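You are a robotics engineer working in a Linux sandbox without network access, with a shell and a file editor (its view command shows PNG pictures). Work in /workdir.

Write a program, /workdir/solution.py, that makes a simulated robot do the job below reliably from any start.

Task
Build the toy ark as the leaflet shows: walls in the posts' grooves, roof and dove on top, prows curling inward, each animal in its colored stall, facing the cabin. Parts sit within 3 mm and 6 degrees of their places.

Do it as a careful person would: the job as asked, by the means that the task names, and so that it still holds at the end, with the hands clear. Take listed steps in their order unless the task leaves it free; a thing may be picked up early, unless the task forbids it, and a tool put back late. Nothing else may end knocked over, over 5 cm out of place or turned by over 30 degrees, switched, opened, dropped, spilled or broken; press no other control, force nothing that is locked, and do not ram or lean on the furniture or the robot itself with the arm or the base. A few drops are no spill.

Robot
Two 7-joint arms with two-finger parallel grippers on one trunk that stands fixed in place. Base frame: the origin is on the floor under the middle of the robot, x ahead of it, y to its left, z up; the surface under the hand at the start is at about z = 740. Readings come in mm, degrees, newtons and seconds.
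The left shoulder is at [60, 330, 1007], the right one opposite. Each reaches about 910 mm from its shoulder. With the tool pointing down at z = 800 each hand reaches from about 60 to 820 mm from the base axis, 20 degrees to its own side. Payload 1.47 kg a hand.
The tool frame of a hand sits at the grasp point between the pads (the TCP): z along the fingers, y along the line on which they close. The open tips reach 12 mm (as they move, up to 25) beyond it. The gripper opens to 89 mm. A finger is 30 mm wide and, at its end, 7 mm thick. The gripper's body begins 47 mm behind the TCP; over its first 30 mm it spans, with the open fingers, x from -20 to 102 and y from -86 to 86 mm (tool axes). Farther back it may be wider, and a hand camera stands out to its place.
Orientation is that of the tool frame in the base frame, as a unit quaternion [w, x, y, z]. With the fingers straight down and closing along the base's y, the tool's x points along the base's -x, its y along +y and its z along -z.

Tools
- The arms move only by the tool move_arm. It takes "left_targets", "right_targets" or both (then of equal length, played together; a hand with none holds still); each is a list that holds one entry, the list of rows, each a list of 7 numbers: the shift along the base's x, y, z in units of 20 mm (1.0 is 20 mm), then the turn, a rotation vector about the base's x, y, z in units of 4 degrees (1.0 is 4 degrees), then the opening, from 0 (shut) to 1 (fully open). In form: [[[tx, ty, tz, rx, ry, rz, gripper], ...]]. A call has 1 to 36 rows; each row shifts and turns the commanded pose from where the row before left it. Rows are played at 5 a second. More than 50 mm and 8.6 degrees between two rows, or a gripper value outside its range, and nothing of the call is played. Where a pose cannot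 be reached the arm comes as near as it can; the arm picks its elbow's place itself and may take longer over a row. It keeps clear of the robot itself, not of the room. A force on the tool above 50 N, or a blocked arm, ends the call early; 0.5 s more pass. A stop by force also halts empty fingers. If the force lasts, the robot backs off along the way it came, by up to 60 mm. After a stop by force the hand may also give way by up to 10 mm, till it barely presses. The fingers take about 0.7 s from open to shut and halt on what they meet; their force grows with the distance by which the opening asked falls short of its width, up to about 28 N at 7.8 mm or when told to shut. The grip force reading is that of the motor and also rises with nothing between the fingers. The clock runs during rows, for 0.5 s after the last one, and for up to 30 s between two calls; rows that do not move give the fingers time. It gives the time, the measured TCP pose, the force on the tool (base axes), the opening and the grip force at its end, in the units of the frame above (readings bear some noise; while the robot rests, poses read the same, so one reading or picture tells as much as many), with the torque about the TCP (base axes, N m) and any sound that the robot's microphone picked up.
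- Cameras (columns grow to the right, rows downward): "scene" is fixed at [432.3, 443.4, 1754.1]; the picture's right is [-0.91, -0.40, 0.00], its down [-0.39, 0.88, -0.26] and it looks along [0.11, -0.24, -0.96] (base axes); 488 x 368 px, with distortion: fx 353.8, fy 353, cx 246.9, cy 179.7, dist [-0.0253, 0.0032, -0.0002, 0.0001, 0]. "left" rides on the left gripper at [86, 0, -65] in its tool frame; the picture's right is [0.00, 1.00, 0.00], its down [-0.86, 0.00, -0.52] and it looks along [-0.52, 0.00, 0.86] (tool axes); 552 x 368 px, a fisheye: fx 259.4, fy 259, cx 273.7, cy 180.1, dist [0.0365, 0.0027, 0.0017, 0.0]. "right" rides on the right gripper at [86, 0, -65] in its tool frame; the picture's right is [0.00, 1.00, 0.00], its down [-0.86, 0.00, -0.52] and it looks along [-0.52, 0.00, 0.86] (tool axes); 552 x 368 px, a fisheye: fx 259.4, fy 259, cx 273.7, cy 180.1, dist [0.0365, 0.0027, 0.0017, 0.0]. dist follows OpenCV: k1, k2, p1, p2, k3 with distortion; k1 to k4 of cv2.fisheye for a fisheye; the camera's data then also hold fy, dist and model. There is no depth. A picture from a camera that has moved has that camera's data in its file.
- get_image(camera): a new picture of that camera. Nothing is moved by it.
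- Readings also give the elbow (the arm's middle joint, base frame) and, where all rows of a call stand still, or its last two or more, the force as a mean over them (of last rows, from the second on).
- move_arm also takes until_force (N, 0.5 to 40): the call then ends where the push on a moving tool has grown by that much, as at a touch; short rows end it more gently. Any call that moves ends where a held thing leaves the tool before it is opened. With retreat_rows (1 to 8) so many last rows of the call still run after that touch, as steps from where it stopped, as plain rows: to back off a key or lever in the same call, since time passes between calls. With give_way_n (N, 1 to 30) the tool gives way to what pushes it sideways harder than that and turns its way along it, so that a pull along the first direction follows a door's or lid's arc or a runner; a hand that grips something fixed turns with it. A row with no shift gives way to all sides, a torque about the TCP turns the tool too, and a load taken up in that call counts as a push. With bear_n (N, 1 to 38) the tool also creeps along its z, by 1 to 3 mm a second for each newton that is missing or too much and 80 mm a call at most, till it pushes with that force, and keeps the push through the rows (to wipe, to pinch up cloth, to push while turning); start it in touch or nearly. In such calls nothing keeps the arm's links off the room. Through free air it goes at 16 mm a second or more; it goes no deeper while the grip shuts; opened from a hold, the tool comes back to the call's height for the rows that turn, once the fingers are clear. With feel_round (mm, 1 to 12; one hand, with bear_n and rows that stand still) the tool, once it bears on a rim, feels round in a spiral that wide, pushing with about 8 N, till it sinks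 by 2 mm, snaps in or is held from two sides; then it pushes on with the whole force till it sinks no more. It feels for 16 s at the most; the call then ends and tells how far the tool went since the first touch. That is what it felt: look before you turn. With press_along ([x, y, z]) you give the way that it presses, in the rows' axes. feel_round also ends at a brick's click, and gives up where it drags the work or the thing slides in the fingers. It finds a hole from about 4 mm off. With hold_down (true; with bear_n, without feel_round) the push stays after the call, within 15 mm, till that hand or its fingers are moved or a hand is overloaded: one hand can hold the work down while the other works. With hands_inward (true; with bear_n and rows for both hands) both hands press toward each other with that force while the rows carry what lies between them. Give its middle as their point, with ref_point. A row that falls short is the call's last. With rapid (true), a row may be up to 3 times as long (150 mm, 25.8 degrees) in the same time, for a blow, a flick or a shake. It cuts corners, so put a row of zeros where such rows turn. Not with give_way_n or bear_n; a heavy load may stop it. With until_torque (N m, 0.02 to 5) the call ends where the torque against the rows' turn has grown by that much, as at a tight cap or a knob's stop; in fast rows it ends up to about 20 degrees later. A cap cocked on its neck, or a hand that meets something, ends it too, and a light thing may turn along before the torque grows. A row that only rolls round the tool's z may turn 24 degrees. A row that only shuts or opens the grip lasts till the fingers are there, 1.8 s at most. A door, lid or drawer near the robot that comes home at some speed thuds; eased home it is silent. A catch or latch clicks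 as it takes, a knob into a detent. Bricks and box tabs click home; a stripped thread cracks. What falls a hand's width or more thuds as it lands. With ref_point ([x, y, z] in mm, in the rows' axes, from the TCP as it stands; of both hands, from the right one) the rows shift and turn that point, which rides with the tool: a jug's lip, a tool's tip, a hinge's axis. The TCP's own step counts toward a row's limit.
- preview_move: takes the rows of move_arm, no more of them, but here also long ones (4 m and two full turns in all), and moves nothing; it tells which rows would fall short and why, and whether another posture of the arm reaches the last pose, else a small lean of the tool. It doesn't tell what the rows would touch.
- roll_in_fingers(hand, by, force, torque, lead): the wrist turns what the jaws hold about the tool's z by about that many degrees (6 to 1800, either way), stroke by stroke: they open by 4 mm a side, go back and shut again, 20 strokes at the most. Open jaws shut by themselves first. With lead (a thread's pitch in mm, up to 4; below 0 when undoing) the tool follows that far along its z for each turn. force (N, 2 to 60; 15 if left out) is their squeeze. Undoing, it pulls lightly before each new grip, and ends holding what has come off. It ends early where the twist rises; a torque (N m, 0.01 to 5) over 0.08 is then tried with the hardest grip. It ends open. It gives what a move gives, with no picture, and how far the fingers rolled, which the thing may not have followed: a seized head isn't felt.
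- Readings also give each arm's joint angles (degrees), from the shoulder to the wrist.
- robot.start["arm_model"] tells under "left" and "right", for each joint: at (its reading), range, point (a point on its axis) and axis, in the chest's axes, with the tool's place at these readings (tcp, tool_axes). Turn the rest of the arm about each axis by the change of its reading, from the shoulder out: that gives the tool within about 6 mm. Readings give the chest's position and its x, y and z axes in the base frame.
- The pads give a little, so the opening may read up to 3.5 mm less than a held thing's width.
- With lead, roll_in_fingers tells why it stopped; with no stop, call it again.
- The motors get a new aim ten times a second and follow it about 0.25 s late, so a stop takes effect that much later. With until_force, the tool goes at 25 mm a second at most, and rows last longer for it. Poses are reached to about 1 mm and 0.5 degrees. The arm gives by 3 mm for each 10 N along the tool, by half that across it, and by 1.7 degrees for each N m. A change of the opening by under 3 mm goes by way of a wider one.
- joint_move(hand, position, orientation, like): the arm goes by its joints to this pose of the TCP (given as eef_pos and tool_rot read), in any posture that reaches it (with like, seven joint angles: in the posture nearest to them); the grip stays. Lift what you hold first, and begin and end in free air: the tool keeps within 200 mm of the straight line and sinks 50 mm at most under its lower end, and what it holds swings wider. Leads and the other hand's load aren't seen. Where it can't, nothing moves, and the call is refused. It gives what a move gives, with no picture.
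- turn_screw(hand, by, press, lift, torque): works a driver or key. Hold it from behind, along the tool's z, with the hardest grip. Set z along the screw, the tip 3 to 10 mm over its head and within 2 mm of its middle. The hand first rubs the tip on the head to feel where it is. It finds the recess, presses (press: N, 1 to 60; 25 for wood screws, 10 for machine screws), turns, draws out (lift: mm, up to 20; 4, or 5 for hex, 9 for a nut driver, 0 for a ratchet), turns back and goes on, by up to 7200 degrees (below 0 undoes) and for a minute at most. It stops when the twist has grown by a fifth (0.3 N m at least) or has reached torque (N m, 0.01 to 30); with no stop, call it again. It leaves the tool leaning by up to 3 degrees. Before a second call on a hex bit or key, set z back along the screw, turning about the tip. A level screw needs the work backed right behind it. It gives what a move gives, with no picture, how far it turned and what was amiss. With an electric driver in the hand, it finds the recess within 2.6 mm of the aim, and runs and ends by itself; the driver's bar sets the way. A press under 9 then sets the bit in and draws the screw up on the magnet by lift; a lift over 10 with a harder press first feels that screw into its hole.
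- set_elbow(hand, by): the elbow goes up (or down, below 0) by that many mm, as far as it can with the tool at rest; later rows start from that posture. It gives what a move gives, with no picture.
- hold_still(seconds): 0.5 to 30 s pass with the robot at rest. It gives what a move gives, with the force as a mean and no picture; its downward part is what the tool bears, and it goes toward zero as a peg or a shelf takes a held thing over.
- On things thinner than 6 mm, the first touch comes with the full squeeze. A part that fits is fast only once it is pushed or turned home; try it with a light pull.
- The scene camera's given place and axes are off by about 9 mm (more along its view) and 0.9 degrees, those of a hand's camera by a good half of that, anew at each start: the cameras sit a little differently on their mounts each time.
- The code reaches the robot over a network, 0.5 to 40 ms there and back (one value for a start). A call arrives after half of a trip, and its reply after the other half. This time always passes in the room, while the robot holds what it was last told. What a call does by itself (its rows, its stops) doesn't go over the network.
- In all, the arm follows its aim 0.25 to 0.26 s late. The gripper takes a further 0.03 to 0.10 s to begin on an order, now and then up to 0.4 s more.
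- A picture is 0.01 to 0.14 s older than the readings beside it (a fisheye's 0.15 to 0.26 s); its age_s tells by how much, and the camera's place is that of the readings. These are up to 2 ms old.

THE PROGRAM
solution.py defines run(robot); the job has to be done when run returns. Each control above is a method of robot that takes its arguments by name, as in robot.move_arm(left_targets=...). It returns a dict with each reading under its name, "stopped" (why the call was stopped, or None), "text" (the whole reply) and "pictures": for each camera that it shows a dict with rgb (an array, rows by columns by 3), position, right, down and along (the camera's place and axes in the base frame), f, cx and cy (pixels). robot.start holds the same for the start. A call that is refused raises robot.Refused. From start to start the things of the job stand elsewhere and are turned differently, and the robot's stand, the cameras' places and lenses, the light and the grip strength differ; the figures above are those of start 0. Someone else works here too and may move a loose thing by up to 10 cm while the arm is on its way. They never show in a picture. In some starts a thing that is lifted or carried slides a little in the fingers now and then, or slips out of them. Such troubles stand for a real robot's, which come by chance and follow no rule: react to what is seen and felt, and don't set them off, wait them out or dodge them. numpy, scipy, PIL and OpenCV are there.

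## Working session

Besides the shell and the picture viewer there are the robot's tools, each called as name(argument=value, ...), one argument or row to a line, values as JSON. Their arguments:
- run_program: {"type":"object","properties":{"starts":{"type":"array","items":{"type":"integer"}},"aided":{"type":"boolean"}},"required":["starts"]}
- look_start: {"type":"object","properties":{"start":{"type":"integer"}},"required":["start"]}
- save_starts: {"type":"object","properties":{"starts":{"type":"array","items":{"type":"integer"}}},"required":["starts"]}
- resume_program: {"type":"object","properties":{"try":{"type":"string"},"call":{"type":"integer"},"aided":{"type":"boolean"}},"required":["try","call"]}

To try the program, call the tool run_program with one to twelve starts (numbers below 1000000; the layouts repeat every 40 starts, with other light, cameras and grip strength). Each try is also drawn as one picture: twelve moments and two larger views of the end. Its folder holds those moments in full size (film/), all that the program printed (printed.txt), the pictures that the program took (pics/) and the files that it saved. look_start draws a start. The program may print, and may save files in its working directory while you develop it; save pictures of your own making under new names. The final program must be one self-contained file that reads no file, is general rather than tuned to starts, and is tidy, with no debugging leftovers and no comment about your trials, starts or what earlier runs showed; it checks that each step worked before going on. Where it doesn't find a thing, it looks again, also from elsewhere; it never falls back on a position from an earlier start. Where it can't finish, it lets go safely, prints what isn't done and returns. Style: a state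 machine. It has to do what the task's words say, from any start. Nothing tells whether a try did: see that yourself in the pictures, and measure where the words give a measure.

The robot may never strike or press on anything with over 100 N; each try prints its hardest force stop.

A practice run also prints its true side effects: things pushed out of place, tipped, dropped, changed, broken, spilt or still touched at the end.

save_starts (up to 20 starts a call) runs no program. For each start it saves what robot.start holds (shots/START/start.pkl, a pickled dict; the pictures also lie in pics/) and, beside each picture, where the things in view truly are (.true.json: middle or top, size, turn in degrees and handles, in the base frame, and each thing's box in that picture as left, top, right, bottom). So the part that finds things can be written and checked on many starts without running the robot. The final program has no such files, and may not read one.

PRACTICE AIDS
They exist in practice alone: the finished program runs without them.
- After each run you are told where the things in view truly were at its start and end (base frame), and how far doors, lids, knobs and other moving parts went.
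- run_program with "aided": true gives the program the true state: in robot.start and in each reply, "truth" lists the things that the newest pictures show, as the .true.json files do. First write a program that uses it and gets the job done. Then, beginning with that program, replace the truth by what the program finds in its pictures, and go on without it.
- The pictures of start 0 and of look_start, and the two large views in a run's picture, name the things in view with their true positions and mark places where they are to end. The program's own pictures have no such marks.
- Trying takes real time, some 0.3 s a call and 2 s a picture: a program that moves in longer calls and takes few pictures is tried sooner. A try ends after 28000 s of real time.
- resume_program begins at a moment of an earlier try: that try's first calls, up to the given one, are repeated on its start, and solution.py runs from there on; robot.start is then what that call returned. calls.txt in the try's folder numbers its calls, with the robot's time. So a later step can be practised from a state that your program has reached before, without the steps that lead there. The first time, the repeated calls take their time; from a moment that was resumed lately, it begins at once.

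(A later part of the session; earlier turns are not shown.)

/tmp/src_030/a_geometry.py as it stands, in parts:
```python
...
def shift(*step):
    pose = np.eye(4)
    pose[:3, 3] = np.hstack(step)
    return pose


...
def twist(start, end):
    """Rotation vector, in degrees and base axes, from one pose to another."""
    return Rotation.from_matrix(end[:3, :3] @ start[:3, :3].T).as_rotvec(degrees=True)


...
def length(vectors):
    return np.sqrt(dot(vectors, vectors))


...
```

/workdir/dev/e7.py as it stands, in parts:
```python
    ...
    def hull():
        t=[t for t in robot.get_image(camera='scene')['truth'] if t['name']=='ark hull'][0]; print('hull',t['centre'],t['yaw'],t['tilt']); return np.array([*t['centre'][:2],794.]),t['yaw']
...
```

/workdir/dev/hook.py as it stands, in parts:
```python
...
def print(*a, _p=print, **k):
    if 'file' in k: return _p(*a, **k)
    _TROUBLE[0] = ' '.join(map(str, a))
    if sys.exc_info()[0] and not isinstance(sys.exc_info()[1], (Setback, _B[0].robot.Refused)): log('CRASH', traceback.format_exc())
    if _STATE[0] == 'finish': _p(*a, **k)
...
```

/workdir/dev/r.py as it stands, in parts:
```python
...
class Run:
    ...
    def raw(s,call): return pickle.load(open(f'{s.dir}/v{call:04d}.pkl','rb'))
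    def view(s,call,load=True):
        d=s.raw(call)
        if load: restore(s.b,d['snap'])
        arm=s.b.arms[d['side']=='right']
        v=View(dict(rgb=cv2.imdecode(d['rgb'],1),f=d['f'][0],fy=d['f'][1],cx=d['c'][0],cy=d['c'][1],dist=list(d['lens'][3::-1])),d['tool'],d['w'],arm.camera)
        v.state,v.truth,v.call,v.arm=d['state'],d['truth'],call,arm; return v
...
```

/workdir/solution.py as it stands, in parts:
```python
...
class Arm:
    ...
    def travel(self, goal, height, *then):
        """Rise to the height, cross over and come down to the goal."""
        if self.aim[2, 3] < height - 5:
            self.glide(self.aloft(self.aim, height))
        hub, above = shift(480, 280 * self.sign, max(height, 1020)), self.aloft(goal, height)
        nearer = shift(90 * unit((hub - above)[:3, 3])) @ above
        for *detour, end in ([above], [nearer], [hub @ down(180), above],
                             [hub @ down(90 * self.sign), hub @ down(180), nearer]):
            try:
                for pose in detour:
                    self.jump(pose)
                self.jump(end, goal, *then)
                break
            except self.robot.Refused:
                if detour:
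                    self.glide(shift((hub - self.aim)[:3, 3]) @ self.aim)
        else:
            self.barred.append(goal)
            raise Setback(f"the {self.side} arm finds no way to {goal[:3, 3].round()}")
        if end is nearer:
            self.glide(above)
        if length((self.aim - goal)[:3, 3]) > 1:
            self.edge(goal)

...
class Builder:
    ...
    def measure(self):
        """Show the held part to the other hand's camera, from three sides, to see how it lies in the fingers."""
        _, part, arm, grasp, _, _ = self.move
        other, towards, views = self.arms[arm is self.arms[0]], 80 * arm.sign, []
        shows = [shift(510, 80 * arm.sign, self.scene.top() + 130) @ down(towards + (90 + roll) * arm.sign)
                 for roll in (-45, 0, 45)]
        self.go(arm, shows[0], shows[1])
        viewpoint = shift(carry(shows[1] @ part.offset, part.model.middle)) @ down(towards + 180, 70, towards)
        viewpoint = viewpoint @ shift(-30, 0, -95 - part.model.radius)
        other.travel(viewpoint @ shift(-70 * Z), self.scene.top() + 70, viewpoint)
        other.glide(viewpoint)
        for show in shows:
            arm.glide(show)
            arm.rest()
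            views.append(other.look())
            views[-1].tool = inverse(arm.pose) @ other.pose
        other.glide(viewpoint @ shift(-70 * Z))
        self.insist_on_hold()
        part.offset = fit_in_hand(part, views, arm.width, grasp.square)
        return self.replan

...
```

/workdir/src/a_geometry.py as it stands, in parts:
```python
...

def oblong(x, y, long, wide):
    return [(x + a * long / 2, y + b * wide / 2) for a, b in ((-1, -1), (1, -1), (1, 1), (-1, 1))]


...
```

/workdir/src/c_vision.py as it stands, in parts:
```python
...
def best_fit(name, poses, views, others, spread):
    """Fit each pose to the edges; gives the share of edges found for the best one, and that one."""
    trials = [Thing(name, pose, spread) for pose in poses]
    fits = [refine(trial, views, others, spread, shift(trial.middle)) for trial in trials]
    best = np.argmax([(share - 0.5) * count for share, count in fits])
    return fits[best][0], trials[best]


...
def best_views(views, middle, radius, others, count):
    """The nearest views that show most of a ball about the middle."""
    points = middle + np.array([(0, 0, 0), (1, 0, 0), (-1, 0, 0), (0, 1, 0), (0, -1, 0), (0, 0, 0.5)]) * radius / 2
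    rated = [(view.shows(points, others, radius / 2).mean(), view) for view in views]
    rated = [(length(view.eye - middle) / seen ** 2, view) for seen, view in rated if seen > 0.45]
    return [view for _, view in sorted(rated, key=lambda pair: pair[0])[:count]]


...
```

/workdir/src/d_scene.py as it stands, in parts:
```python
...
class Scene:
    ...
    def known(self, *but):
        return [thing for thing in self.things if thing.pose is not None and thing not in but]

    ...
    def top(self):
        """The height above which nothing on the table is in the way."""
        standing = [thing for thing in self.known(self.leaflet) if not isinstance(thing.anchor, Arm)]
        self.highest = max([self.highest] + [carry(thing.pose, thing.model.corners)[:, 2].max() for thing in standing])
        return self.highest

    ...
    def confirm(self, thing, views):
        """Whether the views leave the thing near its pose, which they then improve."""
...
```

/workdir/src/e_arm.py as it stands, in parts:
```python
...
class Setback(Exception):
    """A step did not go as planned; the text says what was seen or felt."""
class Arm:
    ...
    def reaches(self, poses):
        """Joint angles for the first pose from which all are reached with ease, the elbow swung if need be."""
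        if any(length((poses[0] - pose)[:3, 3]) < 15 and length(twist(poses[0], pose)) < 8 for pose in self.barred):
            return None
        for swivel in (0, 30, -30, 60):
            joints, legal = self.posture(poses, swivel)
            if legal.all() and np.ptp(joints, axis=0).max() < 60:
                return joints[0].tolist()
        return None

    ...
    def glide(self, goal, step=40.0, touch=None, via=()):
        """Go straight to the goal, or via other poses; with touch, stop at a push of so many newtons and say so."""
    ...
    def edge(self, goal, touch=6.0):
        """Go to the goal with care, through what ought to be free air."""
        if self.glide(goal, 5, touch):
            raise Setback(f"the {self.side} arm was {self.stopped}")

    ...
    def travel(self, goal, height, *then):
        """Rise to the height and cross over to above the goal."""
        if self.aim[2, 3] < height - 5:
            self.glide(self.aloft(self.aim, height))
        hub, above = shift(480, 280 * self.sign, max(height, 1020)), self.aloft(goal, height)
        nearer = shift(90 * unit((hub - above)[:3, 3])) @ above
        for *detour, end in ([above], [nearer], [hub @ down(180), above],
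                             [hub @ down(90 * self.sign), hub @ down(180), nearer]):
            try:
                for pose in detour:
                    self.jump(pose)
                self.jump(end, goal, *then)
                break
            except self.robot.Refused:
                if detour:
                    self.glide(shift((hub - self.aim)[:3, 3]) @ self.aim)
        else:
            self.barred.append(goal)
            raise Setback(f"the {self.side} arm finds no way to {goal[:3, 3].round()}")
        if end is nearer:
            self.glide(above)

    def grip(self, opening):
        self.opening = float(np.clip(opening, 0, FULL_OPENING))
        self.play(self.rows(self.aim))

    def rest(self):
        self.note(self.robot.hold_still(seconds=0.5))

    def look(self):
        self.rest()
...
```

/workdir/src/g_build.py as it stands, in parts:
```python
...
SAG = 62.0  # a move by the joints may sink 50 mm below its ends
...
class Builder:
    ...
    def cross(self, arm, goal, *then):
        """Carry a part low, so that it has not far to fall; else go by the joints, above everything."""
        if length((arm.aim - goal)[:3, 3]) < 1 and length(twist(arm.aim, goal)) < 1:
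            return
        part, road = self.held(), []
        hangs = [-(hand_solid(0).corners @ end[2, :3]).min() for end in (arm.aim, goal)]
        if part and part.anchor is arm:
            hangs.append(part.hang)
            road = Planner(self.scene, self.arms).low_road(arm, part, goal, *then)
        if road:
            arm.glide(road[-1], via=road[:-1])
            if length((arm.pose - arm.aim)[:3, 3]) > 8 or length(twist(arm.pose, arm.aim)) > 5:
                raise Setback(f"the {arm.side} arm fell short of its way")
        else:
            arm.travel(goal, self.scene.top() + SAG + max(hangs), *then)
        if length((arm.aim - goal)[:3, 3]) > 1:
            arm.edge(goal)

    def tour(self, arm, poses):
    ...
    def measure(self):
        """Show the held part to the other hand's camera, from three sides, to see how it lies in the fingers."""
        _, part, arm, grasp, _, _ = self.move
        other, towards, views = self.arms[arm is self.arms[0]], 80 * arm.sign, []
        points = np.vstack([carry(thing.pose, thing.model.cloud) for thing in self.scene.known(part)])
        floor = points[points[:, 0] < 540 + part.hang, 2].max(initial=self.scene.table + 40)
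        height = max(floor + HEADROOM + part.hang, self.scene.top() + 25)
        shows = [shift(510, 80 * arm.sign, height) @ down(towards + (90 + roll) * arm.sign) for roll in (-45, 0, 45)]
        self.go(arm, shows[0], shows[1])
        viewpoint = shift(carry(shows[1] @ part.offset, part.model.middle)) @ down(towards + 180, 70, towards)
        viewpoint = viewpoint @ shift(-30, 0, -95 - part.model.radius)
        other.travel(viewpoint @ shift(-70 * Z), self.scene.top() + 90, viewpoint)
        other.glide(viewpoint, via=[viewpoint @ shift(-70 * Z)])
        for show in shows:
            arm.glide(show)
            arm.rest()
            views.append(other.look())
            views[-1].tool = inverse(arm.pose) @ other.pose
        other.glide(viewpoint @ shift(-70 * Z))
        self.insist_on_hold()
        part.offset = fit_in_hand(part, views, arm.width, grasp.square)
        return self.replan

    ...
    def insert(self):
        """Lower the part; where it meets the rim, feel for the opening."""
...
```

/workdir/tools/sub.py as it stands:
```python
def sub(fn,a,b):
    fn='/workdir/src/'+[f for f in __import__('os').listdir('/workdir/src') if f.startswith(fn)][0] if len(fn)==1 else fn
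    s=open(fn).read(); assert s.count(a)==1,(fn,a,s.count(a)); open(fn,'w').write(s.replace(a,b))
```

```bash
cd /workdir && python - <<'EOF'
exec(open('/workdir/tools/sub.py').read())
sub('e','''        """Rise to the height and cross over to above the goal."""
''','''        """Rise to the height, cross over and come down to the goal."""
''')
sub('e','''            self.glide(above)
''','''            self.glide(above)
        self.edge(goal)

    def skim(self, road, goal):
        """Follow the poses of a road and come down to the goal."""
        self.glide(road[-1], via=road[:-1])
        if not alike(self.pose, self.aim, 8, 5):
            raise Setback(f"the {self.side} arm fell short of its way")
        self.edge(goal)
''')
sub('e','''        if self.glide(goal, 5, touch):
''','''        if not alike(self.aim, goal, 1, 1) and self.glide(goal, 5, touch):
''')
sub('e','''        if any(length((poses[0] - pose)[:3, 3]) < 15 and length(twist(poses[0], pose)) < 8 for pose in self.barred):
''','''        if any(alike(poses[0], pose, 15, 8) for pose in self.barred):
''')
sub('a','''def oblong(''','''def alike(first, second, millimetres, degrees):
    return length((first - second)[:3, 3]) < millimetres and length(twist(first, second)) < degrees


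def oblong(''')
sub('g','''        if length((arm.aim - goal)[:3, 3]) < 1 and length(twist(arm.aim, goal)) < 1:
''','''        if alike(arm.aim, goal, 1, 1):
''')
sub('g','''            arm.glide(road[-1], via=road[:-1])
            if length((arm.pose - arm.aim)[:3, 3]) > 8 or length(twist(arm.pose, arm.aim)) > 5:
                raise Setback(f"the {arm.side} arm fell short of its way")
        else:
            arm.travel(goal, self.scene.top() + SAG + max(hangs), *then)
        if length((arm.aim - goal)[:3, 3]) > 1:
            arm.edge(goal)
''','''            arm.skim(road, goal)
        else:
            arm.travel(goal, self.scene.top() + SAG + max(hangs), *then)
''')
sub('g','''        other.glide(viewpoint, via=[viewpoint @ shift(-70 * Z)])
''','''        other.glide(viewpoint)
''')
EOF
cat > /tmp/roofm.py <<'EOF'
import sys; sys.path.insert(0,'/workdir/dev')
from r import *
E=[]
for d in sorted(glob.glob('/workdir/runs/02[67]_*')):
    R=Run(d.split('/')[-1]); S=R.S; cs=[c for c in R.calls if R.raw(c)['state']=='inspect'][:8]
    if len(cs)<6: continue
    V=[R.view(c) for c in cs]; roof,dove=S.parts[-2:]
    if not(roof.job and dove.job): continue
    T={t['name']:t for v in V for t in v.truth or []}; S.confirm(S.hull,V); h=np.array(T['ark hull']['centre']); out=[]
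    for p,n in((roof,'ark roof'),(dove,'wooden dove')):
        near=best_views(V,p.middle,p.model.radius,S.known(p),8); sh,b=best_fit(p.name,[p.pose],near,S.known(p),(2,2,.1,.3,.3,1))
        e=(b.middle-S.hull.middle)[:2]; t=(np.array(T[n]['centre'])-h)[:2]; out+=[*(e-t)]; print(d[-7:] if p is roof else '',p.name,f'{sh:.2f}',e.round(1),t,end=' | ')
    print(); E.append(out)
print(np.mean(E,0),np.std(E,0))
EOF
python /tmp/roofm.py
```

```text
start44 roof 0.71 [ 1.5 -0.8] [ 1. -1.] |  dove 0.74 [1.2 0.3] [1. 0.] | 
start50 roof 0.70 [ 1.5 -0.7] [ 2. -1.] |  dove 0.71 [1.1 0.5] [2. 0.] | 
start52 roof 0.75 [ 1.4 -1.5] [ 1. -1.] |  dove 0.69 [ 1.5 -0.3] [ 1. -1.] | 
start53 roof 0.68 [ 0.1 -0.9] [0. 0.] |  dove 0.71 [-0.2  0.4] [-1.  0.] | 
start54 roof 0.74 [0.7 0.9] [0. 1.] |  dove 0.71 [0.5 1.7] [0. 1.] | 
start55 roof 0.72 [ 2.5 -0.4] [ 2. -1.] |  dove 0.74 [2.6 0.6] [2. 0.] | 
start56 roof 0.70 [ 1.9 -0.4] [ 1. -1.] |  dove 0.74 [1.8 0.6] [1. 0.] | 
start58 roof 0.67 [-0.5 -1.2] [-1. -1.] |  dove 0.69 [-0.9 -0.3] [-1.  0.] | 
start59 roof 0.65 [-0.1  0.4] [0. 0.] |  dove 0.72 [-0.1  0.9] [0. 1.] | 
start60 roof 0.68 [ 0.5 -1. ] [ 0. -1.] |  dove 0.69 [ 0.3 -0.2] [1. 0.] | 
start61 roof 0.68 [ 0.  -1.2] [ 0. -1.] |  dove 0.70 [-0.3 -0.4] [ 0. -1.] | 
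start63 roof 0.69 [ 0.6 -0.1] [1. 0.] |  dove 0.77 [0.6 0.4] [1. 0.] | 
start47 roof 0.66 [ 0.7 -1. ] [ 1. -1.] |  dove 0.75 [0.5 0.1] [1. 0.] | 
start51 roof 0.66 [0.2 0.2] [0. 0.] |  dove 0.75 [0.  0.9] [1. 0.] | 
start57 roof 0.72 [2.1 0.5] [2. 1.] |  dove 0.73 [2.2 2.2] [3. 2.] | 
start68 roof 0.69 [1.7 1.4] [1. 2.] |  dove 0.73 [1.7 0.8] [1. 2.] | 
start69 roof 0.67 [ 0.9 -0.3] [1. 0.] |  dove 0.72 [0.5 0.4] [1. 1.] | 
start71 roof 0.68 [ 2.  -0.1] [2. 0.] |  dove 0.69 [1.9 0.4] [2. 0.] | 
start73 roof 0.72 [1.3 0.4] [1. 0.] |  dove 0.70 [1.2 1. ] [1. 0.] | 
start74 roof 0.74 [2.3 1. ] [2. 1.] |  dove 0.70 [2.1 1.8] [2. 2.] | 
start77 roof 0.68 [ 1.8 -0.2] [1. 0.] |  dove 0.72 [1.9 0.7] [2. 0.] | 
start78 roof 0.70 [-0.2 -0.9] [ 0. -1.] |  dove 0.73 [-0.2 -0.4] [ 0. -1.] | 
[ 0.23 -0.04 -0.05  0.28] [0.39 0.37 0.53 0.51]
```

```bash
cd /workdir; wc -l src/*.py; ls runs | tail -15; cat /tmp/cfg2.py; diff -rq src /tmp/src_030
```

```text
   261 src/a_geometry.py
   136 src/b_models.py
   432 src/c_vision.py
   326 src/d_scene.py
   202 src/e_arm.py
   314 src/f_plan.py
   385 src/g_build.py
  2056 total
029_start22
029_start43
029_start5
030_start100
030_start101
030_start102
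030_start103
030_start104
030_start105
030_start106
030_start107
030_start108
030_start109
030_start110
030_start111
DEV['until']=lambda b,n: _CLOCK[0]>800
DEV['force']=True
DEV['starts']={0:dict(only=('prow','sheep'),drop=('prow','sheep'),along=(.2,.7)),
 5:dict(only=('lion','giraffe'),drop=('lion','giraffe'),along=(.2,.7)),
 43:dict(only=('post',),drop=('post',),along=(0,.6)),
 22:dict(only=('elephant','prow'),drop=('elephant','prow'),along=(.4,.8))}
Files src/a_geometry.py and /tmp/src_030/a_geometry.py differ
Files src/c_vision.py and /tmp/src_030/c_vision.py differ
Files src/d_scene.py and /tmp/src_030/d_scene.py differ
Files src/e_arm.py and /tmp/src_030/e_arm.py differ
Files src/f_plan.py and /tmp/src_030/f_plan.py differ
Files src/g_build.py and /tmp/src_030/g_build.py differ
```

```bash
cd /workdir; cat src/g_build.py
```

```text
# ------------------------------------------------------------------ the job

SWEEP = [(500, 400, 980, 180, 15), (640, 380, 980, 180, 35), (560, 330, 960, -90, 0), (430, 170, 960, -45, 0),
         (520, 60, 980, 90, 0), (620, 80, 980, 180, 35)]
DECK_VIEWS = [(90, 180, 0, 145), (130, -90, 0, 145), (20, 90, 0, 145), (60, 180, 30, 160)]
SAG = 62.0  # a move by the joints may sink 50 mm below its ends
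SEARCHES, MOVES_PER_JOB, LOOKS_PER_MOVE, SETBACKS = 3, 20, 4, 40


class Builder:
    """The state machine: each state acts, checks what came of it and returns the next state."""

    def __init__(self, robot):
        self.robot, self.scene = robot, Scene()
        self.arms = [Arm(robot, side) for side in ("left", "right")]
        self.move = self.origin = None
        self.views, self.sought, self.moves = [], [], Counter()
        self.searches = self.looks = self.setbacks = self.inspections = 0

    def run(self):
        state = self.survey
        while state:
            state = self.step(state)
        undone = Counter(job.name for job in self.scene.open_jobs())
        print("Not done: " + ", ".join(f"{count} x {name}" for name, count in undone.items()) if undone
              else "The ark is built.")

    def step(self, state):
        """Run one state; whatever goes wrong in it leads to recovery, and too much of that to the end."""
        try:
            return state()
        except Exception as trouble:
            print(f"{state.__name__}: {trouble}")
            self.setbacks += 1
            return None if self.setbacks > SETBACKS + 3 else self.finish if self.setbacks > SETBACKS else self.recover

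    # -------------------------------------------------------------- helpers

    def held(self):
        return next((part for part in self.scene.parts if part.anchor in self.arms), None)

    def insist_on_hold(self):
        if self.move.arm.width < 2.5:
            raise Setback(f"the {self.move.thing.name} has left the fingers")

    def suits(self, place, room=0.0):
        """Whether the held part, as it lies in the fingers, can be taken to the place."""
        _, part, arm, grasp, _, _ = self.move
        return place is self.origin or (
            (place.pose @ inverse(part.offset))[2, 2] < -0.45 and
            Planner(self.scene, self.arms).fits(arm, part, place, grasp._replace(tool=inverse(part.offset)), room))

    def go(self, arm, goal, *then):
        """Take one arm to the goal, with the other one out of its way."""
        other = self.arms[arm is self.arms[0]]
        self.cross(other, other.parking)
        self.cross(arm, goal, *then)

    def cross(self, arm, goal, *then):
        """Carry a part low, so that it has not far to fall; else go by the joints, above everything."""
        if alike(arm.aim, goal, 1, 1):
            return
        part, road = self.held(), []
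        hangs = [-(hand_solid(0).corners @ end[2, :3]).min() for end in (arm.aim, goal)]
        if part and part.anchor is arm:
            hangs.append(part.hang)
            road = Planner(self.scene, self.arms).low_road(arm, part, goal, *then)
        if road:
            arm.skim(road, goal)
        else:
            arm.travel(goal, self.scene.top() + SAG + max(hangs), *then)

    def tour(self, arm, poses):
        """Pictures from those of the poses that the arm can take."""
        views = []
        for pose in poses:
            pose = arm.aloft(pose, self.scene.top() + (130 if self.held() else 40))
            if arm.reaches([pose]):
                self.go(arm, pose)
                views.append(arm.look())
        return views

    def sweep(self, arms):
        """Pictures of the whole table, from other places with each search."""
        back, swing = 25 * self.searches, 20 * self.searches
        return [view for arm in arms for view in self.tour(arm, [
            shift(x - back, y * arm.sign, z) @ down((yaw + swing) * arm.sign, lean) for x, y, z, yaw, lean in SWEEP])]

    def circle_round(self, arm, point):
        """Pictures of a spot from all sides."""
        return self.tour(arm, [shift(point[:2], self.scene.table + 170) @ down(yaw * arm.sign, lean) @ shift(out * X)
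                               for yaw, lean, out in ((-80, 0, 15), (180, 15, 0), (80, 0, 15), (10, 0, 15))])

    def watch(self, arm, thing):
        """Look from where the arm is, and insist that the thing is still in its place."""
        view = arm.look()
        if not self.scene.confirm(thing, [view]):
            thing.lose()
        self.scene.notice_gaps(view)
        if thing.pose is None:
            raise Setback(f"the {thing.name} is not seen where it was")
        return view

    # -------------------------------------------------------------- finding things

    def survey(self):
        """Find the hull, adjust both cameras on its deck, and find everything else."""
        scene, hull = self.scene, self.scene.hull
        hull.pose, far = None, self.sweep(self.arms)
        table = np.array([(x, y, scene.table) for x in range(470, 800, 6) for y in range(-330, 330, 6)])
        for arm in self.arms:
            arm.camera.mount = NOMINAL_MOUNT
            shown = [(view, table[view.shows(table, []) & (length(table - view.eye) < 450)])
                     for view in far if view.camera is arm.camera]
            arm.camera.learn_colours(np.vstack([view.colours(view.project(points)[None])[0] for view, points in shown]))
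        scene.search([hull], far, DECK, 0.3)
        if hull.pose is None:
            raise Setback("the hull is not seen")
        calibrate(hull, far, (10, 7, 4))
        hull.pose = scene.judge("hull", hull.pose, best_views(far, hull.middle, 100, [], 6), [], ON_LEVEL)[1].pose
        views = far + [view for arm in self.arms[::-1] for view in self.tour(arm, [
            shift(hull.pose[:2, 3] + (0, side * arm.sign), scene.table + height) @ down(yaw * arm.sign, lean)
            for side, yaw, lean, height in DECK_VIEWS])]
        if calibrate(hull, views, COARSE) < 0.76 - 0.1 * self.searches:
            raise Setback("the pictures of the hull do not agree")
        scene.table = hull.pose[2, 3]
        scene.search_fixtures(views)
        scene.search_parts(views)
        scene.map_table(views)
        self.views = views
        return self.choose

    def search(self):
        """Look for what is missing: around where it was last seen, then everywhere and around the likeliest spot."""
        scene, part = self.scene, self.held()
        arms = [part.anchor] if part else self.arms
        spots = [thing.last_seen for thing in scene.missing() if thing.last_seen is not None]
        spot = spots[0] if spots and not self.searches else scene.suspect
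        self.views = self.views[-20:] + self.sweep(arms) if self.searches or not spots else []
        if spot is not None:
            self.views += self.circle_round(min(arms, key=lambda arm: length(arm.shoulder - spot)), spot)
        self.searches += 1
        scene.search([scene.hull], self.views, DECK, 0.6)
        if scene.hull.pose is not None:
            if scene.missing([scene.leaflet, scene.rack, scene.holder]) and len(self.views) > 3:
                scene.search_fixtures(self.views)
            scene.search_parts(self.views, CONVINCING + 0.13 * (SEARCHES - self.searches))
        self.sought = scene.missing()
        return self.choose

    def inspect(self):
        """Look the work over from all sides; a part that does not sit right is taken up again."""
        scene = self.scene
        self.inspections += 1
        views = [view for arm in self.arms
                 for view in self.circle_round(arm, scene.hull.middle + 110 * arm.sign * Y)]
        if not scene.confirm(scene.hull, views):
            scene.hull.lose()
            return self.choose
        before = scene.open_jobs()
        for part in scene.known():
            if part.job and part.name not in ("post", *WALLS):
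                scene.examine(part, views)
        scene.settle()
        return self.finish if scene.open_jobs() == before else self.choose

    # -------------------------------------------------------------- moving things

    def choose(self):
        """Decide on the next move: for the first open job, in the leaflet's order, that can be done."""
        scene, planner = self.scene, Planner(self.scene, self.arms)
        if any(thing not in self.sought for thing in scene.missing()):
            self.sought, self.searches = scene.missing(), 0
        if scene.missing([scene.hull, *scene.parts]) and self.searches < SEARCHES:
            return self.search
        if scene.hull.pose is None:
            return self.finish
        scene.settle()
        if self.held():
            return self.replan
        for job in scene.ready_jobs():
            self.move = planner.next_move(job) if self.moves[job] < MOVES_PER_JOB else None
            if self.move:
                self.moves[job] += 1
                self.move.thing.moves += 1
                self.looks = 0
                return self.approach
        return self.inspect if self.inspections < SEARCHES else self.finish

    def approach(self):
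        """Hover above the thing and make sure of its pose."""
        _, thing, arm, grasp, _, pull = self.move
        expected = Place(thing.pose)
        self.go(arm, shift(HOVER * Z) @ thing.pose @ grasp.tool, thing.pose @ grasp.tool)
        arm.grip(grasp.opening)
        self.watch(arm, thing)
        if any(part not in self.sought for part in self.scene.missing()):
            return self.choose
        if not expected.holds(thing, 5, 10):
            return self.choose
        return self.pick if pull is None else self.drag

    def drag(self):
        """Draw the thing with a fingertip behind an edge, or else on top of it; it is then looked for afresh."""
        _, thing, arm, grasp, _, pull = self.move
        hook = thing.pose @ grasp.tool
        thing.slides += 1
        thing.lose()
        arm.edge(shift(16 * Z) @ hook)
        touched = arm.steer(np.eye(4), hook, 1, 2, 3)
        if arm.pose[2, 3] > hook[2, 3] + (4 if grasp.square else 12):
            raise Setback(f"the finger met something above its hold on the {thing.name}")
        if grasp.square:
            arm.glide(shift(2 * touched * Z) @ arm.aim)
            arm.glide(shift(pull) @ arm.aim, 5, 12)
            arm.glide(shift(-3 * unit(pull)) @ arm.aim)
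        else:
            arm.wipe(np.outer(np.linspace(-0.2, 1, 25).clip(0), pull[:2]), 3)
        arm.glide(arm.within_reach(shift(HOVER * Z) @ arm.aim))
        return self.choose

    def pick(self):
        """Go down, shut the fingers, check the width between them, and lift."""
        _, part, arm, grasp, _, _ = self.move
        tool = part.pose @ grasp.tool
        if arm.glide(shift(30 * Z) @ tool, 5, 4) or arm.steer(np.eye(4), tool, 0.7, 5, 4):
            arm.barred.append(shift(HOVER * Z) @ tool)
            part.lose()
            raise Setback(f"the hand met something on its way down to the {part.name}")
        arm.grip(0)
        if abs(arm.width + 1 - grasp.width) > (2.5 if grasp.square else 8):
            part.lose()
            raise Setback(f"the fingers closed to {arm.width:.0f} mm on the {part.name}, not {grasp.width:.0f}")
        error = inverse(tool) @ arm.pose
        self.origin = Place(part.pose, cost=1.0)
        part.anchor, part.job = arm, None
        part.offset = inverse(grasp.tool @ shift(error[:3, 3] * (X + Z)) @ turn(twist(np.eye(4), error) * Y))
        arm.edge(shift(HOVER * Z) @ arm.aim, 10)
        return self.transport if grasp.square else self.measure

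    def measure(self):
        """Show the held part to the other hand's camera, from three sides, to see how it lies in the fingers."""
        _, part, arm, grasp, _, _ = self.move
        other, towards, views = self.arms[arm is self.arms[0]], 80 * arm.sign, []
        points = np.vstack([carry(thing.pose, thing.model.cloud) for thing in self.scene.known(part)])
        floor = points[points[:, 0] < 540 + part.hang, 2].max(initial=self.scene.table + 40)
        height = max(floor + HEADROOM + part.hang, self.scene.top() + 25)
        shows = [shift(510, 80 * arm.sign, height) @ down(towards + (90 + roll) * arm.sign) for roll in (-45, 0, 45)]
        self.go(arm, shows[0], shows[1])
        viewpoint = shift(carry(shows[1] @ part.offset, part.model.middle)) @ down(towards + 180, 70, towards)
        viewpoint = viewpoint @ shift(-30, 0, -95 - part.model.radius)
        other.travel(viewpoint @ shift(-70 * Z), self.scene.top() + 90, viewpoint)
        other.glide(viewpoint)
        for show in shows:
            arm.glide(show)
            arm.rest()
            views.append(other.look())
            views[-1].tool = inverse(arm.pose) @ other.pose
        other.glide(viewpoint @ shift(-70 * Z))
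        self.insist_on_hold()
        part.offset = fit_in_hand(part, views, arm.width, grasp.square)
        return self.replan

    def transport(self):
        """Carry the part to a point above its place."""
        _, part, arm, _, place, _ = self.move
        tool = place.pose @ inverse(part.offset)
        self.looks += 1
        self.go(arm, shift(place.rise * Z) @ tool, tool)
        return self.align

    def align(self):
        """Above the place: see where it is now, and whether the part has slid in the fingers."""
        _, part, arm, _, place, _ = self.move
        view = self.watch(arm, place.anchor) if place.anchor in self.scene.parts + [self.scene.hull] else arm.look()
        self.insist_on_hold()
        if self.looks == 1 and self.move.grasp.square and part.name not in WALLS and slippage(part, view):
            return self.measure
        return self.insert if self.suits(place) else self.replan

    def replan(self):
        """With a part in the hand: go on to its place if that still can be done, or else set it down."""
        _, part, _, _, place, _ = self.move
        if self.looks >= LOOKS_PER_MOVE or not self.suits(place):
            stops = sorted(Planner(self.scene, self.arms).stops(part, lying=True), key=lambda stop: (
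                stop.cost + 10 * (stop.pose[2, 2] < 0.9)))
            place = next((stop for stop in stops if self.suits(stop, 1.5)), self.origin)
            self.move, self.looks = self.move._replace(place=place), 1
        return self.transport

    def sunk(self):
        """How far the held part's foot is below the rim of its place."""
        _, part, _, _, place, _ = self.move
        self.insist_on_hold()
        return place.pose[2, 3] + place.depth - part.pose[2, 3]

    def insert(self):
        """Lower the part; where it meets the rim, feel for the opening."""
        _, part, arm, _, place, _ = self.move
        rim, wall = shift(place.depth * Z) @ place.pose, part.name in WALLS
        for attempt in range(8 if wall else min(self.looks, 2)):
            miss = 0.3 * np.sqrt(attempt * self.looks) * turn(Z, 137.5 * attempt + 90 * self.looks)[:3, 0]
            touched = any(arm.steer(part.offset, shift(miss + height * Z) @ rim, gain)
                          for height, gain in ((12, 1), (5, 1), (2.5, 0.5))[bool(attempt):])
            touched = touched or arm.glide(shift(-7 * Z) @ arm.aim, 1.5, 2.5)
            if not place.depth and touched and (self.sunk() > -2 or self.looks > 2):
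                return self.release
            if self.sunk() < -0.9 - 0.6 * self.looks:
                break
            for radius in () if wall or not place.depth else (1.0, 1.6, 2.2):
                if self.sunk() < 2.5:
                    arm.rub(radius, 2.5)
            if self.sunk() > 2.5:
                return self.press
            arm.glide(shift(6 * Z) @ arm.aim)
        return self.withdraw

    def press(self):
        """Take the part down till it bears, ease it on if that is short of its seat, and check the depth."""
        _, part, arm, _, place, _ = self.move
        for radius in (0.6, 1.2, 0):
            bears = (arm.glide(shift(min(self.sunk() - place.depth - 2, -2) * Z) @ arm.aim, 3, 2.5) or
                     arm.glide(shift(-6 * Z) @ arm.aim, 2, 2.5))
            short = place.depth - self.sunk()
            if short < 1.3:
                break
            if radius:
                arm.rub(radius, 5)
        leeway = 1 + 0.6 * self.looks
        seated = bears and -1 - leeway < short < (18 if part.name in WALLS and place.depth > 18 else leeway)
        return self.release if seated else self.withdraw

    def withdraw(self):
        """Lift a part that did not go in, to measure it and try again."""
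        _, part, arm, _, place, _ = self.move
        arm.glide(shift((place.rise - place.depth + self.sunk()) * Z) @ arm.aim)
        if self.looks >= LOOKS_PER_MOVE:
            raise Setback(f"the {part.name} does not go into its place")
        return self.measure

    def release(self):
        """Let go, rise, and see that the part stays in its place."""
        _, part, arm, grasp, place, _ = self.move
        part.attach(None)
        part.pose, part.play = place.pose, IN_SLOT if place.anchor else ON_LEVEL
        arm.grip(grasp.opening)
        arm.edge(arm.within_reach(shift(HOVER * Z) @ arm.aim))
        self.watch(arm, part)
        if part.name == "post" and place.anchor and arm.aim[2, 2] > -0.85:
            self.scene.confirm(part, self.circle_round(arm, part.middle))
        return self.choose

    # -------------------------------------------------------------- trouble, and the end

    def recover(self):
        """See what the hands hold, and back them away."""
        for arm in self.arms:
            arm.rest()
            arm.aim, part = arm.pose, self.held()
            if part and part.anchor is arm and arm.width < 2.5:
                part.lose()
            if not arm.opening and not (self.held() and part.anchor is arm):
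                arm.grip(arm.width + 2 * GAP)
            if arm.pose[2, 3] < self.scene.top() + 30:
                arm.glide(arm.within_reach(shift(HOVER * Z) @ arm.aim), 5, 15)
        if self.views:
            return self.choose
        self.searches += 1
        return self.survey if self.searches < SEARCHES else self.finish

    def finish(self):
        """Put back what is still held, and take both hands clear."""
        part = self.held()
        if part:
            arm, tool = part.anchor, self.origin.pose @ inverse(part.offset)
            self.go(arm, shift(HOVER * Z) @ tool, tool)
            arm.glide(shift(-2 * Z) @ tool, 3, 3)
            part.attach(None)
            arm.grip(arm.width + 2 * GAP)
        self.go(self.arms[0], self.arms[0].parking)


def run(robot):
    Builder(robot).run()
```

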